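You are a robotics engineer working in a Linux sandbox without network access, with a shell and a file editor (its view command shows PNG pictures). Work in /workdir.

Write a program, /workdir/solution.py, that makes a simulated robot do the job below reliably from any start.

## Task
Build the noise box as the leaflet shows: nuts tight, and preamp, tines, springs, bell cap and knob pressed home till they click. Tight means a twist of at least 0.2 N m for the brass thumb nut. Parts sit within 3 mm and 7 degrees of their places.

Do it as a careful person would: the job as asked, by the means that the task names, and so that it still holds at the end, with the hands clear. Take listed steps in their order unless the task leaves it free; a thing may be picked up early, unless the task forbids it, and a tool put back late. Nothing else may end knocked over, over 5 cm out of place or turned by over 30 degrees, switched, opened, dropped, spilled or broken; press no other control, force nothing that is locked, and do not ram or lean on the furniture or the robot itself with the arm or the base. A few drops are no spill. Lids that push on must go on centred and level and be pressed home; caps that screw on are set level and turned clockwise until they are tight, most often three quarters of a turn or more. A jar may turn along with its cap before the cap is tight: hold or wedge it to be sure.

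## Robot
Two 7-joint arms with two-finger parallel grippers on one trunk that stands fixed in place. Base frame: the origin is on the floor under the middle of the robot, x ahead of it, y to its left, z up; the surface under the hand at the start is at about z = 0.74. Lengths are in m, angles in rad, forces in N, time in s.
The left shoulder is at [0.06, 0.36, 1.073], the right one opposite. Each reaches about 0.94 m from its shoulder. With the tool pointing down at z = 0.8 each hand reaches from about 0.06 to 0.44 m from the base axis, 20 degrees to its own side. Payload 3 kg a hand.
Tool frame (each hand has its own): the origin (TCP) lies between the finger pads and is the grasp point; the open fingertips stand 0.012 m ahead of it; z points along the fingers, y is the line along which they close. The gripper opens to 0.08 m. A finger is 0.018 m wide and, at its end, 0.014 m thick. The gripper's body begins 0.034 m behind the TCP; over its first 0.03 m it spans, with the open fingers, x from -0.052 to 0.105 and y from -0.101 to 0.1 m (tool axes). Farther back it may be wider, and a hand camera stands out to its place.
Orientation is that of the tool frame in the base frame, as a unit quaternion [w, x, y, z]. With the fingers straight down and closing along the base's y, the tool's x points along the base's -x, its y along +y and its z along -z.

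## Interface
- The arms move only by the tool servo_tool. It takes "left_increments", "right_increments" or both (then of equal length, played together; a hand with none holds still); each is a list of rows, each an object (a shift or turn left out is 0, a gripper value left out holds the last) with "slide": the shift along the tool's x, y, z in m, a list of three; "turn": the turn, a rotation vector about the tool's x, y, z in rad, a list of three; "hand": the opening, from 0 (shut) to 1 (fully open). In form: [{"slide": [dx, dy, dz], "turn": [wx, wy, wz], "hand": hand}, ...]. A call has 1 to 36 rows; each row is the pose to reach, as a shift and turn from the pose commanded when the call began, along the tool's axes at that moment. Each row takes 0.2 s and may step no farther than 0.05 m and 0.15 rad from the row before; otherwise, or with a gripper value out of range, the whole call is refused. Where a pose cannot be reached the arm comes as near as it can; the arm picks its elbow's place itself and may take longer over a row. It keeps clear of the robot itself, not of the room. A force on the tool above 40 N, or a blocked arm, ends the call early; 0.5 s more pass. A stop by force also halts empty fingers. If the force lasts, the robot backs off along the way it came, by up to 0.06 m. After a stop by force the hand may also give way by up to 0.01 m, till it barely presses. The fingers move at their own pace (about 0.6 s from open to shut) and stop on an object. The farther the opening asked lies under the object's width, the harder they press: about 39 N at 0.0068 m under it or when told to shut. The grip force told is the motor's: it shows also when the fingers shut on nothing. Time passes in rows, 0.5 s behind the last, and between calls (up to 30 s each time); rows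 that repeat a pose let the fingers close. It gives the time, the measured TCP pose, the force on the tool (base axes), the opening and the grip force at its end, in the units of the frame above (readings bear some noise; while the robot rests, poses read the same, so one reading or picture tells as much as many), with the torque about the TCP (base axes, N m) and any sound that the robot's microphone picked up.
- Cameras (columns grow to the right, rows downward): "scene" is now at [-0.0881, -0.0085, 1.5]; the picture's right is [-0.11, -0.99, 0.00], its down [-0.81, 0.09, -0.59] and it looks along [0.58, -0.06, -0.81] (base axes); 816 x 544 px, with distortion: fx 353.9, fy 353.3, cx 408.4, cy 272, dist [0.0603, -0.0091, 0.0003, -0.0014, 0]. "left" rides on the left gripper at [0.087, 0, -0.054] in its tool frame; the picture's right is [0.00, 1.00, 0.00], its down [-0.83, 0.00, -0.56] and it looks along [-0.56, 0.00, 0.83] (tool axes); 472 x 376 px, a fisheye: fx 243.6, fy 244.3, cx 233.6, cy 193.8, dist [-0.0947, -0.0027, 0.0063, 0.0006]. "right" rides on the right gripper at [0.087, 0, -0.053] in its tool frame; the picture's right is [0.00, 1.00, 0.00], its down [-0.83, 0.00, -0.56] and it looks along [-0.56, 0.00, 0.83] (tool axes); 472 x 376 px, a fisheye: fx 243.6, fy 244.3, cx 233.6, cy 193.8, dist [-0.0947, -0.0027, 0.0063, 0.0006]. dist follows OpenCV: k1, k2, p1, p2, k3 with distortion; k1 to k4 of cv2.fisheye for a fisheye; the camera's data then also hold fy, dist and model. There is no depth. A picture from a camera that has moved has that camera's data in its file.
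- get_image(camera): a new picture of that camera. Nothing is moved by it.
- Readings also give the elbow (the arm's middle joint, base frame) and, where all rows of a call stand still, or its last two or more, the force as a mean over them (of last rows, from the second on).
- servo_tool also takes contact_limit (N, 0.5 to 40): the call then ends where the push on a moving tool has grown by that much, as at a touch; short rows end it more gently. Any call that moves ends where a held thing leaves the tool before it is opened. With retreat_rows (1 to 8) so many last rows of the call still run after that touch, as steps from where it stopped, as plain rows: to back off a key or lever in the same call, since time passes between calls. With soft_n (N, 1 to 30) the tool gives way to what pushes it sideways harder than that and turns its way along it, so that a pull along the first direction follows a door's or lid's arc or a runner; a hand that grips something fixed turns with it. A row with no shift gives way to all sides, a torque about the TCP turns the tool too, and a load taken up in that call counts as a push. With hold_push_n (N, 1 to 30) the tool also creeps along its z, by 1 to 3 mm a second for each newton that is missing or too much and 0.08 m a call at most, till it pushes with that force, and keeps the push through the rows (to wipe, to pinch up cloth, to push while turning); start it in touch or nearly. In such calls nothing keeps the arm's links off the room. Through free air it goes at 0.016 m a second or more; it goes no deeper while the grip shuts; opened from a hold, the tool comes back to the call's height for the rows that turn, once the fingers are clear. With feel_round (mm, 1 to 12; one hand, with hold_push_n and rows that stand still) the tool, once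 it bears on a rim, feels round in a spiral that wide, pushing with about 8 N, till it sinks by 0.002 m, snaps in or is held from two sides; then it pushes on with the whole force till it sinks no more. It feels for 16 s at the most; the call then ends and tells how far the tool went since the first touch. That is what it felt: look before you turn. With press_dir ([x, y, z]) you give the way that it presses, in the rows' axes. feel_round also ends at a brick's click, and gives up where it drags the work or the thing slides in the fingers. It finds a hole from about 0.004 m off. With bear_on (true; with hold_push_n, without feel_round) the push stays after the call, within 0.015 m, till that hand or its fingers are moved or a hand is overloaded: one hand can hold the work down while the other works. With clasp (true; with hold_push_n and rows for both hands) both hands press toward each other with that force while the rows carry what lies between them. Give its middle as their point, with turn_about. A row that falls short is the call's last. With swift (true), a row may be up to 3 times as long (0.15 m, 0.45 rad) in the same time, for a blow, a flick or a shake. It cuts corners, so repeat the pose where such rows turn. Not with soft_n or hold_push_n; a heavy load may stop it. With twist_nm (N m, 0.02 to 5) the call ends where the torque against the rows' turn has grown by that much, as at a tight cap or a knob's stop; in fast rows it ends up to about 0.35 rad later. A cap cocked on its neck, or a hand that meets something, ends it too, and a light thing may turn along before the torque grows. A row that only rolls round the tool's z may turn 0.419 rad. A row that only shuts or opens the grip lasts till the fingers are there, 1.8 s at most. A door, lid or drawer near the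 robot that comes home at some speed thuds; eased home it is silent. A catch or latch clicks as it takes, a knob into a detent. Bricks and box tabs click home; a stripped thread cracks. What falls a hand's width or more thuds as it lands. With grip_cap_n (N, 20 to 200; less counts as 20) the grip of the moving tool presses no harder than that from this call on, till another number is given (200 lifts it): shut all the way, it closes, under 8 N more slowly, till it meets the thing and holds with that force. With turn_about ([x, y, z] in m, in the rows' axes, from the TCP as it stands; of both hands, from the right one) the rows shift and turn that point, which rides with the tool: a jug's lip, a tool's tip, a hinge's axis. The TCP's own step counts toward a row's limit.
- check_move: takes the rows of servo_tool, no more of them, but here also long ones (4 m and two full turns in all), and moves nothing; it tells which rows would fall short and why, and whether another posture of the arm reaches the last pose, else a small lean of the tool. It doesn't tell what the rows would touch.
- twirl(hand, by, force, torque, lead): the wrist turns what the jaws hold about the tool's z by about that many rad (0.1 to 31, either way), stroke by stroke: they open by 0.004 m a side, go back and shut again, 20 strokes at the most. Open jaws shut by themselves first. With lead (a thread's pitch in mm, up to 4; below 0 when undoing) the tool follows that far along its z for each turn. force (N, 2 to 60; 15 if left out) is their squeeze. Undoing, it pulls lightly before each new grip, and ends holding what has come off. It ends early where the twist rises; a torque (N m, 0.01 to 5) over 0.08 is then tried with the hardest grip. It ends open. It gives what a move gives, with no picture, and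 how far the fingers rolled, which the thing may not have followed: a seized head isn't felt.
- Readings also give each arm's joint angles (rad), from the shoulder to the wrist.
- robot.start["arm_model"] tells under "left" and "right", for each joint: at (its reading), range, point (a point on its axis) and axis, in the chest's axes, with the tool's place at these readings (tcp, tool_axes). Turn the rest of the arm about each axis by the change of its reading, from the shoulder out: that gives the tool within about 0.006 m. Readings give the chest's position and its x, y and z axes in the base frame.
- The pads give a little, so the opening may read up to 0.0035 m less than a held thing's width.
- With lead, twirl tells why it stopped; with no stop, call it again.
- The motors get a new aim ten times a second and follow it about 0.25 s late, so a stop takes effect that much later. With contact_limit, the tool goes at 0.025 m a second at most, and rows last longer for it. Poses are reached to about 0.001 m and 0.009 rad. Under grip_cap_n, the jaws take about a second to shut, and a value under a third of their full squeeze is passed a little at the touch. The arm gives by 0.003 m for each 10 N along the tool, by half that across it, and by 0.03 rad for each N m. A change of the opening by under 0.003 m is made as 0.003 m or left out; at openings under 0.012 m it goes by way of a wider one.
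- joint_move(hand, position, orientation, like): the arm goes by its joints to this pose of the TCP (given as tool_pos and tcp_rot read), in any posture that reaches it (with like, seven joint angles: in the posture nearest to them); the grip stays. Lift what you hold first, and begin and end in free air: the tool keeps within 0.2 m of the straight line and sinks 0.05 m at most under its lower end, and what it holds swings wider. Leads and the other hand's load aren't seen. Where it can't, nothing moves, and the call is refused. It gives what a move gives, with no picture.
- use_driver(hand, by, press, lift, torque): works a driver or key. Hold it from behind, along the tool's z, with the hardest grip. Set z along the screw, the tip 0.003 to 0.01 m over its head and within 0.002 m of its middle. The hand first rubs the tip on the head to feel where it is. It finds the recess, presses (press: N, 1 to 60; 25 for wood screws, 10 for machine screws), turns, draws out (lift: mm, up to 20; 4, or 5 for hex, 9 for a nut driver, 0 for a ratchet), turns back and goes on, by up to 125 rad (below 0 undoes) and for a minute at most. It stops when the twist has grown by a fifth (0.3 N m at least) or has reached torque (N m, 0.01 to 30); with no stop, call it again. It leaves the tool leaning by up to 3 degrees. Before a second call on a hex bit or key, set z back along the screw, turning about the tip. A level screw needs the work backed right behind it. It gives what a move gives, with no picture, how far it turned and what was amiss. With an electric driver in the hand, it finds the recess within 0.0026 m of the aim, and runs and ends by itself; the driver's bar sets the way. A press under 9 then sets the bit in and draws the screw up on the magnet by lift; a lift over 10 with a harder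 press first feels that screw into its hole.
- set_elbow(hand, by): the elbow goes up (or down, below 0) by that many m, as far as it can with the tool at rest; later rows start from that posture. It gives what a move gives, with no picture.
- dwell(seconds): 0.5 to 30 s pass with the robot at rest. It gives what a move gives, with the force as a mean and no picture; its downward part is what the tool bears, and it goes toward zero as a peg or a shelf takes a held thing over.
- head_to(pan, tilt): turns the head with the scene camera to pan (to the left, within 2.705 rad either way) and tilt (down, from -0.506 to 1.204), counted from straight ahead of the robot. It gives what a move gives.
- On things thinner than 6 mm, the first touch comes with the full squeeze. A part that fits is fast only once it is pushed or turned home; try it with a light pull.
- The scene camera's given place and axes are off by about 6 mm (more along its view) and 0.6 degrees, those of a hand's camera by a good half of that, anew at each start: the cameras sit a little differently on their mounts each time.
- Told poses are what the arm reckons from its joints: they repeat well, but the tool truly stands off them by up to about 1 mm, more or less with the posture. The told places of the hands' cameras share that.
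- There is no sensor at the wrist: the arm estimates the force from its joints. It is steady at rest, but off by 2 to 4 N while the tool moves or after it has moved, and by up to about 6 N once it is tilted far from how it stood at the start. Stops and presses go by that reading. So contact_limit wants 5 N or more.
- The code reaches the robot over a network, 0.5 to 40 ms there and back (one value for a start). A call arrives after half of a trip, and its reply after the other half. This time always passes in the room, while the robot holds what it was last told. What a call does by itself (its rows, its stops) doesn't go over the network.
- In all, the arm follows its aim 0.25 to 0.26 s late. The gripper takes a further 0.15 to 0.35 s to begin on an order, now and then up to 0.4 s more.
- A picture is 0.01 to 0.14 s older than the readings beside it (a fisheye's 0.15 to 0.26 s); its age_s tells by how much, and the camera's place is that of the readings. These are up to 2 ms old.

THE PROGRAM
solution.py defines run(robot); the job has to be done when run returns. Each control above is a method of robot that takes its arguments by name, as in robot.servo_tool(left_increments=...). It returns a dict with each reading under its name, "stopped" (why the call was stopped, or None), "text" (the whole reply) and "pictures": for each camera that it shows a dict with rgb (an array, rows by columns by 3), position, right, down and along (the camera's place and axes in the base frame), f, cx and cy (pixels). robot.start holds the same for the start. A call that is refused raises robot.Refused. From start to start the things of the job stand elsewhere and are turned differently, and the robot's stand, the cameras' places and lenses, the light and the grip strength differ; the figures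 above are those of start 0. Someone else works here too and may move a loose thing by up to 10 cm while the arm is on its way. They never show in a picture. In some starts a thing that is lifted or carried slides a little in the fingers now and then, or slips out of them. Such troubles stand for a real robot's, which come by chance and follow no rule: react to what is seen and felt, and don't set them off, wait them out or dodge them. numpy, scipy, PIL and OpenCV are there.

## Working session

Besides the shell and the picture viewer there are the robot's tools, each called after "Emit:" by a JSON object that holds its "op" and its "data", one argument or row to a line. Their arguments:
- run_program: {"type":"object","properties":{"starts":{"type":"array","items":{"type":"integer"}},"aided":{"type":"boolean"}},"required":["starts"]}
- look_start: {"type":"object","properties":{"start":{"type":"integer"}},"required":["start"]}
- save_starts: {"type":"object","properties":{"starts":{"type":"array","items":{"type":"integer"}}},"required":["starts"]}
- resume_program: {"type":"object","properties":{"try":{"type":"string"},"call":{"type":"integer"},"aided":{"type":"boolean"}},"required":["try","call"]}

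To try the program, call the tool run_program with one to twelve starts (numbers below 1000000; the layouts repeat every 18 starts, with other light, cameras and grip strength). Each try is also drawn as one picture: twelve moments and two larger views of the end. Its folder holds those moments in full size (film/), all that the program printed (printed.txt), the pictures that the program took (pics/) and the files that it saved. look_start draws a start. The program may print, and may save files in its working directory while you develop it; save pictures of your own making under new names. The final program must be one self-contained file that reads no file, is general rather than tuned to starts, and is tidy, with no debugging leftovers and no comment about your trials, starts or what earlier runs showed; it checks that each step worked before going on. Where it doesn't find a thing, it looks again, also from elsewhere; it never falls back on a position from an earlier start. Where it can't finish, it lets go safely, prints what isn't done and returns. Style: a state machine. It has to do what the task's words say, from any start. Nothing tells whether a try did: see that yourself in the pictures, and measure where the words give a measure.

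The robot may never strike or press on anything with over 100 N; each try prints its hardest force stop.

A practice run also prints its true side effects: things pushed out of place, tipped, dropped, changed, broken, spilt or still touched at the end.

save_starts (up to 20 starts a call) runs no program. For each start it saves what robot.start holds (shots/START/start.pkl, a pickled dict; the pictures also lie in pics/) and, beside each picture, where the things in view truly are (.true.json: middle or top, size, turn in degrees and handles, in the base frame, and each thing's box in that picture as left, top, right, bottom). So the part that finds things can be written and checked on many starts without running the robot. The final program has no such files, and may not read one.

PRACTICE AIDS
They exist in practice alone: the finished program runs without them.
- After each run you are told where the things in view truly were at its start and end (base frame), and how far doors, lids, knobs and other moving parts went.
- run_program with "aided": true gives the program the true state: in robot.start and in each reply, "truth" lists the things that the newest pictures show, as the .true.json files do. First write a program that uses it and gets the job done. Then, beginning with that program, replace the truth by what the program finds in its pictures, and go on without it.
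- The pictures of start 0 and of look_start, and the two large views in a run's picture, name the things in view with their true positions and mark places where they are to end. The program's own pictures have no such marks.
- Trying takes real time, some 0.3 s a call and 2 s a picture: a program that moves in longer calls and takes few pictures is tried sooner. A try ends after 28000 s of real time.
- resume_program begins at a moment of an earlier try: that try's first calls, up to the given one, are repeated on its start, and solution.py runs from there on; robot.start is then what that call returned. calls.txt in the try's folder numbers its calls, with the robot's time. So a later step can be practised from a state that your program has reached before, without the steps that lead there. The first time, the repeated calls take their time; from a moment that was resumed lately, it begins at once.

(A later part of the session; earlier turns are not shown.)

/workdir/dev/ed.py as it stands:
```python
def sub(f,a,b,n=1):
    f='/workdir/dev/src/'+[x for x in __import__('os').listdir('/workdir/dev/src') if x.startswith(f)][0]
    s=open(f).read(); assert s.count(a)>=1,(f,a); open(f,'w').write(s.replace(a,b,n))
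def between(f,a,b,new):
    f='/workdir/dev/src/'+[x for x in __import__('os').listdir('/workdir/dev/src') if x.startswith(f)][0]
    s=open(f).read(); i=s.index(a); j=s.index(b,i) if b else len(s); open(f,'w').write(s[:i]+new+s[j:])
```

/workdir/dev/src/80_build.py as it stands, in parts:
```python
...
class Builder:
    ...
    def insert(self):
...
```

Emit:
{"op": "run_program", "data": {
  "starts": [217,218,219,221,223,225,229,230],
  "aided": true
}}

```text
start 217: the program ran to its end; ended at 445 s after 323 calls; force stops 0; side effects: none; picture: runs/017_start217/film.png
truly, at the start (base frame, m): teal microphone puck middle [0.444, -0.166, 0.761], turned 106.0 degrees; block battery middle [0.541, 0.089, 0.757], turned -6.0 degrees; soundboard middle [0.65, 0.078, 0.778], turned -91.0 degrees; copper bell middle [0.452, -0.43, 0.758], turned -37.0 degrees; green preamp block middle [0.428, -0.036, 0.758], turned -59.0 degrees; brass thumb nut middle [0.466, 0.196, 0.756], turned 162.0 degrees; brass thumb nut middle [0.791, -0.118, 0.747], turned 35.0 degrees; brass thumb nut middle [0.418, 0.071, 0.752], turned -163.0 degrees; brass thumb nut middle [0.754, -0.355, 0.749], turned -159.0 degrees; coil spring middle [0.72, -0.633, 0.749], turned 101.0 degrees; coil spring middle [0.615, -0.433, 0.778], turned -89.0 degrees; coil spring middle [0.615, -0.491, 0.778], turned -89.0 degrees; red tine middle [0.697, -0.48, 0.809], turned -95.0 degrees; orange tine middle [0.697, -0.36, 0.804], turned -92.0 degrees; yellow tine middle [0.697, -0.56, 0.799], turned -89.0 degrees; green tine middle [0.697, -0.4, 0.794], turned -94.0 degrees
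truly, at the end (base frame, m): teal microphone puck middle [0.637, -0.19, 0.771], turned 90.0 degrees; block battery middle [0.541, 0.089, 0.757], turned -6.0 degrees; soundboard middle [0.65, 0.078, 0.778], turned -91.0 degrees; copper bell middle [0.452, -0.43, 0.758], turned -37.0 degrees; green preamp block middle [0.629, -0.132, 0.769], turned -89.0 degrees; brass thumb nut middle [0.466, 0.196, 0.756], turned 162.0 degrees; brass thumb nut middle [0.791, -0.118, 0.747], turned 35.0 degrees; brass thumb nut middle [0.418, 0.071, 0.751], turned -163.0 degrees; brass thumb nut middle [0.754, -0.355, 0.749], turned -159.0 degrees; coil spring middle [0.72, -0.633, 0.749], turned 101.0 degrees; coil spring middle [0.615, -0.433, 0.778], turned -89.0 degrees; coil spring middle [0.615, -0.491, 0.778], turned -89.0 degrees; red tine middle [0.697, -0.48, 0.809], turned -95.0 degrees; orange tine middle [0.697, -0.36, 0.804], turned -92.0 degrees; yellow tine middle [0.697, -0.56, 0.799], turned -89.0 degrees; green tine middle [0.697, -0.4, 0.794], turned -94.0 degrees
solution.py:942: RuntimeWarning: invalid value encountered in sqrt
  strength = strength * np.clip(narrow - wide, 0, patch) ** (1 / len(paints))
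left 17 skipped ['battery'] troubles 0sea 0sea 3sea 3sea 3sea 3sea cpu 70 mem 263

start 218: the program ran to its end; ended at 537 s after 401 calls; force stops 0; side effects: none; picture: runs/017_start218/film.png
truly, at the start (base frame, m): teal microphone puck middle [0.4, 0.088, 0.761], turned -93.0 degrees; block battery middle [0.468, 0.294, 0.757], turned -30.0 degrees; soundboard middle [0.612, 0.232, 0.778], turned 107.0 degrees; copper bell middle [0.389, -0.288, 0.758], turned -121.0 degrees; green preamp block middle [0.396, -0.094, 0.758], turned 30.0 degrees; brass thumb nut middle [0.382, -0.017, 0.756], turned 86.0 degrees; brass thumb nut middle [0.363, -0.158, 0.752], turned 89.0 degrees; brass thumb nut middle [0.728, -0.257, 0.747], turned 146.0 degrees; brass thumb nut middle [0.454, -0.394, 0.756], turned -12.0 degrees; coil spring middle [0.656, -0.522, 0.749], turned -106.0 degrees; coil spring middle [0.565, -0.333, 0.778], turned -89.0 degrees; coil spring middle [0.565, -0.391, 0.778], turned -89.0 degrees; red tine middle [0.647, -0.38, 0.809], turned -95.0 degrees; orange tine middle [0.647, -0.26, 0.804], turned -92.0 degrees; yellow tine middle [0.647, -0.46, 0.799], turned -89.0 degrees; green tine middle [0.647, -0.3, 0.794], turned -94.0 degrees
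truly, at the end (base frame, m): teal microphone puck middle [0.588, -0.09, 0.771], turned -19.0 degrees; block battery middle [0.468, 0.294, 0.757], turned -30.0 degrees; soundboard middle [0.612, 0.232, 0.778], turned 107.0 degrees; copper bell middle [0.389, -0.288, 0.758], turned -121.0 degrees; green preamp block middle [0.579, -0.032, 0.769], turned -89.0 degrees; brass thumb nut middle [0.382, -0.017, 0.756], turned 86.0 degrees; brass thumb nut middle [0.363, -0.158, 0.752], turned 89.0 degrees; brass thumb nut middle [0.728, -0.257, 0.747], turned 146.0 degrees; brass thumb nut middle [0.454, -0.394, 0.756], turned -12.0 degrees; coil spring middle [0.656, -0.522, 0.749], turned -106.0 degrees; coil spring middle [0.565, -0.333, 0.778], turned -89.0 degrees; coil spring middle [0.565, -0.391, 0.778], turned -89.0 degrees; red tine middle [0.647, -0.38, 0.809], turned -95.0 degrees; orange tine middle [0.647, -0.26, 0.804], turned -92.0 degrees; yellow tine middle [0.647, -0.46, 0.799], turned -89.0 degrees; green tine middle [0.647, -0.3, 0.794], turned -94.0 degrees
solution.py:942: RuntimeWarning: invalid value encountered in sqrt
  strength = strength * np.clip(narrow - wide, 0, patch) ** (1 / len(paints))
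left 17 skipped ['battery', 'microphone puck'] troubles 0sea 0sea 2car 2rec 2pic 2ver 2pic 3sea 3sea 3sea 3sea cpu 94 mem 263

start 219: the program ran to its end; ended at 473 s after 344 calls; force stops 0; side effects: none; picture: runs/017_start219/film.png
truly, at the start (base frame, m): teal microphone puck middle [0.446, 0.256, 0.761], turned -173.0 degrees; block battery middle [0.433, 0.202, 0.757], turned -171.0 degrees; soundboard middle [0.635, 0.201, 0.778], turned -117.0 degrees; copper bell middle [0.73, -0.214, 0.749], turned 41.0 degrees; green preamp block middle [0.382, 0.045, 0.758], turned 83.0 degrees; brass thumb nut middle [0.366, -0.078, 0.751], turned 150.0 degrees; brass thumb nut middle [0.461, -0.332, 0.756], turned -22.0 degrees; brass thumb nut middle [0.364, -0.234, 0.749], turned 43.0 degrees; brass thumb nut middle [0.366, -0.309, 0.749], turned -20.0 degrees; coil spring middle [0.474, -0.525, 0.759], turned -24.0 degrees; coil spring middle [0.565, -0.383, 0.778], turned -89.0 degrees; coil spring middle [0.565, -0.441, 0.778], turned -89.0 degrees; red tine middle [0.647, -0.43, 0.809], turned -95.0 degrees; orange tine middle [0.647, -0.31, 0.804], turned -92.0 degrees; yellow tine middle [0.647, -0.51, 0.799], turned -89.0 degrees; green tine middle [0.647, -0.35, 0.794], turned -94.0 degrees
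truly, at the end (base frame, m): teal microphone puck middle [0.588, -0.139, 0.771], turned 101.0 degrees; block battery middle [0.433, 0.202, 0.757], turned -172.0 degrees; soundboard middle [0.635, 0.201, 0.778], turned -117.0 degrees; copper bell middle [0.73, -0.214, 0.749], turned 41.0 degrees; green preamp block middle [0.536, -0.077, 0.768], turned 0.0 degrees; brass thumb nut middle [0.366, -0.078, 0.75], turned 150.0 degrees; brass thumb nut middle [0.461, -0.332, 0.756], turned -22.0 degrees; brass thumb nut middle [0.364, -0.234, 0.749], turned 43.0 degrees; brass thumb nut middle [0.366, -0.309, 0.749], turned -20.0 degrees; coil spring middle [0.475, -0.522, 0.758], turned 59.0 degrees; coil spring middle [0.565, -0.383, 0.778], turned -89.0 degrees; coil spring middle [0.565, -0.441, 0.778], turned -89.0 degrees; red tine middle [0.647, -0.43, 0.809], turned -95.0 degrees; orange tine middle [0.647, -0.31, 0.804], turned -92.0 degrees; yellow tine middle [0.647, -0.51, 0.799], turned -89.0 degrees; green tine middle [0.647, -0.35, 0.794], turned -94.0 degrees
solution.py:942: RuntimeWarning: invalid value encountered in sqrt
  strength = strength * np.clip(narrow - wide, 0, patch) ** (1 / len(paints))
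left 17 skipped ['battery', 'preamp'] troubles 0sea 0sea 1car 1rec 1pic 1pic 1pic 3sea 3sea 3sea 3sea cpu 75 mem 261

start 221: the program ran to its end; ended at 436 s after 327 calls; force stops 0; side effects: none; picture: runs/017_start221/film.png
truly, at the start (base frame, m): teal microphone puck middle [0.253, 0.199, 0.752], turned 91.0 degrees; block battery middle [0.314, 0.241, 0.757], turned 67.0 degrees; soundboard middle [0.483, 0.266, 0.778], turned 67.0 degrees; copper bell middle [0.293, -0.467, 0.758], turned 130.0 degrees; green preamp block middle [0.27, -0.036, 0.757], turned -62.0 degrees; brass thumb nut middle [0.441, -0.281, 0.756], turned 72.0 degrees; brass thumb nut middle [0.25, -0.325, 0.747], turned 150.0 degrees; brass thumb nut middle [0.298, -0.379, 0.756], turned -5.0 degrees; brass thumb nut middle [0.265, -0.117, 0.749], turned 23.0 degrees; coil spring middle [0.294, -0.196, 0.759], turned 17.0 degrees; coil spring middle [0.465, -0.333, 0.778], turned -89.0 degrees; coil spring middle [0.465, -0.391, 0.778], turned -89.0 degrees; red tine middle [0.547, -0.38, 0.809], turned -95.0 degrees; orange tine middle [0.547, -0.26, 0.804], turned -92.0 degrees; yellow tine middle [0.547, -0.46, 0.799], turned -89.0 degrees; green tine middle [0.547, -0.3, 0.794], turned -94.0 degrees
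truly, at the end (base frame, m): teal microphone puck middle [0.488, -0.09, 0.771], turned -2.0 degrees; block battery middle [0.314, 0.241, 0.757], turned 67.0 degrees; soundboard middle [0.483, 0.266, 0.778], turned 67.0 degrees; copper bell middle [0.293, -0.467, 0.758], turned 130.0 degrees; green preamp block middle [0.479, -0.032, 0.769], turned -89.0 degrees; brass thumb nut middle [0.441, -0.281, 0.756], turned 72.0 degrees; brass thumb nut middle [0.25, -0.325, 0.747], turned 150.0 degrees; brass thumb nut middle [0.298, -0.379, 0.756], turned -5.0 degrees; brass thumb nut middle [0.265, -0.117, 0.749], turned 23.0 degrees; coil spring middle [0.294, -0.194, 0.758], turned 74.0 degrees; coil spring middle [0.465, -0.333, 0.778], turned -89.0 degrees; coil spring middle [0.465, -0.391, 0.778], turned -89.0 degrees; red tine middle [0.547, -0.38, 0.809], turned -95.0 degrees; orange tine middle [0.547, -0.26, 0.804], turned -92.0 degrees; yellow tine middle [0.547, -0.46, 0.799], turned -89.0 degrees; green tine middle [0.547, -0.3, 0.794], turned -94.0 degrees
solution.py:942: RuntimeWarning: invalid value encountered in sqrt
  strength = strength * np.clip(narrow - wide, 0, patch) ** (1 / len(paints))
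left 17 skipped ['battery'] troubles 0sea 0sea 3sea 3sea 3sea 3sea cpu 68 mem 263

start 223: the program ran to its end; ended at 448 s after 331 calls; force stops 0; side effects: none; picture: runs/017_start223/film.png
truly, at the start (base frame, m): teal microphone puck middle [0.355, 0.261, 0.752], turned -28.0 degrees; block battery middle [0.395, 0.032, 0.757], turned 16.0 degrees; soundboard middle [0.625, 0.252, 0.778], turned -152.0 degrees; copper bell middle [0.471, -0.51, 0.754], turned 51.0 degrees; green preamp block middle [0.433, 0.291, 0.758], turned 8.0 degrees; brass thumb nut middle [0.363, 0.159, 0.749], turned -121.0 degrees; brass thumb nut middle [0.35, -0.036, 0.747], turned 12.0 degrees; brass thumb nut middle [0.416, -0.035, 0.756], turned 51.0 degrees; brass thumb nut middle [0.378, 0.099, 0.756], turned -34.0 degrees; coil spring middle [0.69, -0.504, 0.749], turned -79.0 degrees; coil spring middle [0.565, -0.333, 0.778], turned -89.0 degrees; coil spring middle [0.565, -0.391, 0.778], turned -89.0 degrees; red tine middle [0.647, -0.38, 0.809], turned -95.0 degrees; orange tine middle [0.647, -0.26, 0.804], turned -92.0 degrees; yellow tine middle [0.647, -0.46, 0.799], turned -89.0 degrees; green tine middle [0.647, -0.3, 0.794], turned -94.0 degrees
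truly, at the end (base frame, m): teal microphone puck middle [0.588, -0.09, 0.771], turned -136.0 degrees; block battery middle [0.395, 0.032, 0.757], turned 16.0 degrees; soundboard middle [0.625, 0.252, 0.778], turned -152.0 degrees; copper bell middle [0.471, -0.51, 0.754], turned 51.0 degrees; green preamp block middle [0.579, -0.032, 0.769], turned -89.0 degrees; brass thumb nut middle [0.363, 0.159, 0.749], turned -121.0 degrees; brass thumb nut middle [0.35, -0.036, 0.747], turned 12.0 degrees; brass thumb nut middle [0.416, -0.035, 0.756], turned 51.0 degrees; brass thumb nut middle [0.378, 0.099, 0.756], turned -34.0 degrees; coil spring middle [0.69, -0.504, 0.749], turned -79.0 degrees; coil spring middle [0.565, -0.333, 0.778], turned -89.0 degrees; coil spring middle [0.565, -0.391, 0.778], turned -89.0 degrees; red tine middle [0.647, -0.38, 0.809], turned -95.0 degrees; orange tine middle [0.647, -0.26, 0.804], turned -92.0 degrees; yellow tine middle [0.647, -0.46, 0.799], turned -89.0 degrees; green tine middle [0.647, -0.3, 0.794], turned -94.0 degrees
solution.py:942: RuntimeWarning: invalid value encountered in sqrt
  strength = strength * np.clip(narrow - wide, 0, patch) ** (1 / len(paints))
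left 17 skipped ['battery'] troubles 0sea 0sea 3sea 3sea 3sea 3sea cpu 63 mem 263

start 225: the program ran to its end; ended at 453 s after 327 calls; force stops 0; side effects: none; picture: runs/017_start225/film.png
truly, at the start (base frame, m): teal microphone puck middle [0.501, 0.286, 0.761], turned -164.0 degrees; block battery middle [0.518, 0.223, 0.757], turned 98.0 degrees; soundboard middle [0.682, 0.25, 0.778], turned 155.0 degrees; copper bell middle [0.417, -0.005, 0.756], turned 145.0 degrees; green preamp block middle [0.412, 0.265, 0.755], turned -124.0 degrees; brass thumb nut middle [0.408, 0.214, 0.747], turned -2.0 degrees; brass thumb nut middle [0.437, 0.127, 0.756], turned -38.0 degrees; brass thumb nut middle [0.407, 0.055, 0.747], turned -90.0 degrees; brass thumb nut middle [0.411, -0.224, 0.752], turned -93.0 degrees; coil spring middle [0.777, -0.501, 0.75], turned 74.0 degrees; coil spring middle [0.615, -0.333, 0.778], turned -89.0 degrees; coil spring middle [0.615, -0.391, 0.778], turned -89.0 degrees; red tine middle [0.697, -0.38, 0.809], turned -95.0 degrees; orange tine middle [0.697, -0.26, 0.804], turned -92.0 degrees; yellow tine middle [0.697, -0.46, 0.799], turned -89.0 degrees; green tine middle [0.697, -0.3, 0.794], turned -94.0 degrees
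truly, at the end (base frame, m): teal microphone puck middle [0.638, -0.089, 0.771], turned 109.0 degrees; block battery middle [0.518, 0.223, 0.757], turned 98.0 degrees; soundboard middle [0.682, 0.25, 0.778], turned 155.0 degrees; copper bell middle [0.417, -0.005, 0.756], turned 145.0 degrees; green preamp block middle [0.629, -0.032, 0.769], turned -89.0 degrees; brass thumb nut middle [0.408, 0.214, 0.747], turned -2.0 degrees; brass thumb nut middle [0.437, 0.127, 0.756], turned -38.0 degrees; brass thumb nut middle [0.407, 0.055, 0.747], turned -90.0 degrees; brass thumb nut middle [0.411, -0.224, 0.752], turned -93.0 degrees; coil spring middle [0.777, -0.501, 0.75], turned 74.0 degrees; coil spring middle [0.615, -0.333, 0.778], turned -89.0 degrees; coil spring middle [0.615, -0.391, 0.778], turned -89.0 degrees; red tine middle [0.697, -0.38, 0.809], turned -95.0 degrees; orange tine middle [0.697, -0.26, 0.804], turned -92.0 degrees; yellow tine middle [0.697, -0.46, 0.799], turned -89.0 degrees; green tine middle [0.697, -0.3, 0.794], turned -94.0 degrees
solution.py:942: RuntimeWarning: invalid value encountered in sqrt
  strength = strength * np.clip(narrow - wide, 0, patch) ** (1 / len(paints))
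left 17 skipped ['battery'] troubles 0sea 0sea 3sea 3sea 3sea 3sea cpu 69 mem 263

start 229: the program ran to its end; ended at 436 s after 324 calls; force stops 0; side effects: none; picture: runs/017_start229/film.png
truly, at the start (base frame, m): teal microphone puck middle [0.435, 0.076, 0.761], turned -122.0 degrees; block battery middle [0.539, 0.201, 0.757], turned -29.0 degrees; soundboard middle [0.65, 0.128, 0.778], turned -91.0 degrees; copper bell middle [0.41, -0.387, 0.754], turned -114.0 degrees; green preamp block middle [0.539, 0.086, 0.758], turned -45.0 degrees; brass thumb nut middle [0.442, -0.226, 0.756], turned 31.0 degrees; brass thumb nut middle [0.436, 0.013, 0.756], turned -76.0 degrees; brass thumb nut middle [0.449, 0.132, 0.756], turned -104.0 degrees; brass thumb nut middle [0.398, -0.294, 0.747], turned 29.0 degrees; coil spring middle [0.614, -0.513, 0.759], turned 172.0 degrees; coil spring middle [0.615, -0.383, 0.778], turned -89.0 degrees; coil spring middle [0.615, -0.441, 0.778], turned -89.0 degrees; red tine middle [0.697, -0.43, 0.809], turned -95.0 degrees; orange tine middle [0.697, -0.31, 0.804], turned -92.0 degrees; yellow tine middle [0.697, -0.51, 0.799], turned -89.0 degrees; green tine middle [0.697, -0.35, 0.794], turned -94.0 degrees
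truly, at the end (base frame, m): teal microphone puck middle [0.638, -0.139, 0.771], turned -148.0 degrees; block battery middle [0.539, 0.201, 0.757], turned -29.0 degrees; soundboard middle [0.65, 0.128, 0.778], turned -91.0 degrees; copper bell middle [0.41, -0.387, 0.754], turned -114.0 degrees; green preamp block middle [0.629, -0.082, 0.769], turned -89.0 degrees; brass thumb nut middle [0.442, -0.226, 0.756], turned 31.0 degrees; brass thumb nut middle [0.436, 0.013, 0.756], turned -76.0 degrees; brass thumb nut middle [0.449, 0.132, 0.756], turned -104.0 degrees; brass thumb nut middle [0.398, -0.294, 0.747], turned 29.0 degrees; coil spring middle [0.614, -0.511, 0.758], turned 89.0 degrees; coil spring middle [0.615, -0.383, 0.778], turned -89.0 degrees; coil spring middle [0.615, -0.441, 0.778], turned -89.0 degrees; red tine middle [0.697, -0.43, 0.809], turned -95.0 degrees; orange tine middle [0.697, -0.31, 0.804], turned -92.0 degrees; yellow tine middle [0.697, -0.51, 0.799], turned -89.0 degrees; green tine middle [0.697, -0.35, 0.794], turned -94.0 degrees
solution.py:942: RuntimeWarning: invalid value encountered in sqrt
  strength = strength * np.clip(narrow - wide, 0, patch) ** (1 / len(paints))
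left 17 skipped ['battery'] troubles 0sea 0sea 3sea 3sea 3sea 3sea cpu 66 mem 268

start 230: the program ran to its end; ended at 451 s after 333 calls; force stops 0; side effects: none; picture: runs/017_start230/film.png
truly, at the start (base frame, m): teal microphone puck middle [0.396, 0.302, 0.761], turned -81.0 degrees; block battery middle [0.332, 0.01, 0.757], turned -174.0 degrees; soundboard middle [0.545, 0.247, 0.778], turned 107.0 degrees; copper bell middle [0.344, -0.369, 0.758], turned 47.0 degrees; green preamp block middle [0.394, 0.245, 0.758], turned -172.0 degrees; brass thumb nut middle [0.379, 0.153, 0.756], turned 119.0 degrees; brass thumb nut middle [0.677, -0.204, 0.747], turned -121.0 degrees; brass thumb nut middle [0.453, -0.356, 0.756], turned 176.0 degrees; brass thumb nut middle [0.72, -0.361, 0.747], turned -63.0 degrees; coil spring middle [0.678, -0.48, 0.749], turned -76.0 degrees; coil spring middle [0.515, -0.333, 0.778], turned -89.0 degrees; coil spring middle [0.515, -0.391, 0.778], turned -89.0 degrees; red tine middle [0.597, -0.38, 0.809], turned -95.0 degrees; orange tine middle [0.597, -0.26, 0.804], turned -92.0 degrees; yellow tine middle [0.597, -0.46, 0.799], turned -89.0 degrees; green tine middle [0.597, -0.3, 0.794], turned -94.0 degrees
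truly, at the end (base frame, m): teal microphone puck middle [0.539, -0.09, 0.771], turned -109.0 degrees; block battery middle [0.332, 0.01, 0.757], turned -174.0 degrees; soundboard middle [0.545, 0.247, 0.778], turned 107.0 degrees; copper bell middle [0.344, -0.369, 0.758], turned 47.0 degrees; green preamp block middle [0.529, -0.032, 0.769], turned -89.0 degrees; brass thumb nut middle [0.379, 0.153, 0.756], turned 119.0 degrees; brass thumb nut middle [0.677, -0.204, 0.747], turned -121.0 degrees; brass thumb nut middle [0.453, -0.356, 0.756], turned 176.0 degrees; brass thumb nut middle [0.72, -0.361, 0.747], turned -63.0 degrees; coil spring middle [0.678, -0.48, 0.749], turned -76.0 degrees; coil spring middle [0.515, -0.333, 0.778], turned -89.0 degrees; coil spring middle [0.515, -0.391, 0.778], turned -89.0 degrees; red tine middle [0.597, -0.38, 0.809], turned -95.0 degrees; orange tine middle [0.597, -0.26, 0.804], turned -92.0 degrees; yellow tine middle [0.597, -0.46, 0.799], turned -89.0 degrees; green tine middle [0.597, -0.3, 0.794], turned -94.0 degrees
solution.py:942: RuntimeWarning: invalid value encountered in sqrt
  strength = strength * np.clip(narrow - wide, 0, patch) ** (1 / len(paints))
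left 17 skipped ['battery'] troubles 0sea 0sea 3sea 3sea 3sea 3sea cpu 71 mem 263
```

```bash
cd /workdir; python - <<'E'
import sys; sys.path.insert(0,'dev')
from ed import *
sub('55','np.clip(narrow - wide, 0, patch)','np.minimum(narrow - wide, patch).clip(0)')
E
cd runs; awk '/== 2 /{p=1} /== 3 /{exit} p' 017_start218/log.txt | grep -v "track\|RECOVER" | cut -c1-160; echo; awk '/== 1 /{p=1} /== 2 /{exit} p' 017_start219/log.txt | grep -v "track\|RECOVER"| cut -c1-160
```

```text
 172    247 == 2 microphone puck
 172    247   LOCATE
 179    256     locate microphone puck(-178,-135,12)t0 m1.75 err(0.2,-0.2,-0.1) t0/0 v [176, 179]
 179    256   PICK
 179    256     grasp left c0.4 w36 lean 0/0 at(0,0,21) 
 183    261     refine (0.53) d(0.1,-0.5,-0.0) r(0.0,0.0,-0.0) 
 187    266   CARRY
 189    268      . joint_move left {} z0.8600 F(0,1,-2) o0.0 stopped (left hand): the held thing left the tool; the commanded pose   
 189    268 !! microphone puck, carry: stopped (left hand): the held thing left the tool; the commanded pose is now the measured one
 189    268 !! microphone puck, recover: it slipped out of the fingers
 191    271 == 2 microphone puck
 191    271   SEARCH
 197    277 == 2 microphone puck
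 197    277   LOCATE
 204    287     locate microphone puck(-219,-87,12)t0 m1.71 err(0.5,0.6,-0.4) t0/180 v [200, 204]
 204    287   PICK
 204    287     grasp right c0.3 w36 lean 0/0 at(-0,-0,21) 
 208    291     refine (0.30) d(-0.1,-0.4,-0.0) r(0.0,0.0,-0.0) 
 208    291 !! microphone puck, pick: it has moved
 209    292 == 2 microphone puck
 209    292   LOCATE
 216    300     locate microphone puck(-219,-87,12)t0 m1.73 err(0.6,0.7,-0.4) t0/180 v [212, 216]
 216    300   PICK
 216    300     grasp left c0.3 w36 lean 0/0 at(0,0,21) 
 220    304     refine (0.36) d(-0.5,0.2,-0.0) r(-0.0,0.0,0.0) 
 224    310   CARRY
 227    315   ALIGN
 229    316     in hand (0.30,0.28) d(0.1,-0.5,0.8) r(-0.2,0.0,0.0) err(-0.0,1.5,0.0) t0/180
 232    318     in hand (0.28,0.28) d(-0.3,-0.3,0.2) r(-0.2,0.0,0.0) err(0.1,0.2,-0.1) t0/180
 232    318   INSERT
 235    322      . servo_tool left {'contact_limit': 7} z0.7796 F(0,2,2) o34.7 stopped in row 6 (left hand): the force on the tool changed by as much  
 235    322     lower 0.0105  left 0.2 off(-0.1,-0.0) 
 237    324   VERIFY
 239    325     refine (0.39) d(0.2,-0.0,-0.7) r(-0.4,-0.4,0.0) 
 246    334     refine (0.35) d(-0.0,-0.3,-0.9) r(0.2,-0.1,0.0) 
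 253    344 !! microphone puck, verify: it does not sit in its place
 254    346 == 2 microphone puck
 254    346   LOCATE
 261    354     locate microphone puck(0,52,27)t0 m1.15 err(-0.6,-0.1,4.6) t0/180 v [257, 261]
 268    368     locate microphone puck(0,52,26)t0 m1.17 err(-0.3,-0.1,4.3) t0/180 v [257, 261, 264, 268]
 268    368   PICK
 268    368     grasp left c0.3 w36 lean 0/0 at(0,0,21) 
 272    375     refine (0.23) d(-0.1,1.2,-0.0) r(0.0,0.0,0.0) 
 272    375 !! SKIP microphone puck it has moved
 272    375 !! soundboard, pick: it has moved

 138    193 == 1 preamp
 138    193   LOCATE
 145    204     locate preamp(-185,-153,9)t0 m2.24 err(-0.2,0.3,0.3) t0/0 v [141, 145]
 145    204   PICK
 145    204     grasp left c0.9 w30 lean 0/0 at(0,-0,21) 
 149    214     refine (0.83) d(0.9,0.5,-0.0) r(-0.0,0.0,-0.0) 
 153    219   CARRY
 155    224      . joint_move left {} z0.8603 F(2,1,0) o0.0 stopped (left hand): the held thing left the tool; the commanded pose   
 155    224 !! preamp, carry: stopped (left hand): the held thing left the tool; the commanded pose is now the measured one
 155    224 !! preamp, recover: it slipped out of the fingers
 157    226 == 1 preamp
 157    226   SEARCH
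 164    236 == 1 preamp
 164    236   LOCATE
 171    247     locate preamp(-63,1,19)t0 m1.69 err(-0.2,0.3,0.3) t0/0 v [167, 171]
 171    247   PICK
 171    247     grasp None
 171    247 !! preamp, pick: no way to take it
 173    252 == 1 preamp
 173    252   LOCATE
 180    261     locate preamp(-63,1,19)t0 m1.83 err(-0.4,0.5,0.4) t0/0 v [176, 180]
 180    261   PICK
 180    261     grasp None
 180    261 !! preamp, pick: no way to take it
 181    264 == 1 preamp
 181    264   LOCATE
 188    272     locate preamp(-63,1,19)t0 m1.89 err(-0.4,0.5,0.3) t0/0 v [184, 188]
 188    272   PICK
 188    272     grasp None
 188    272 !! SKIP preamp no way to take it
 188    272 !! microphone puck, pick: no way to take it
```

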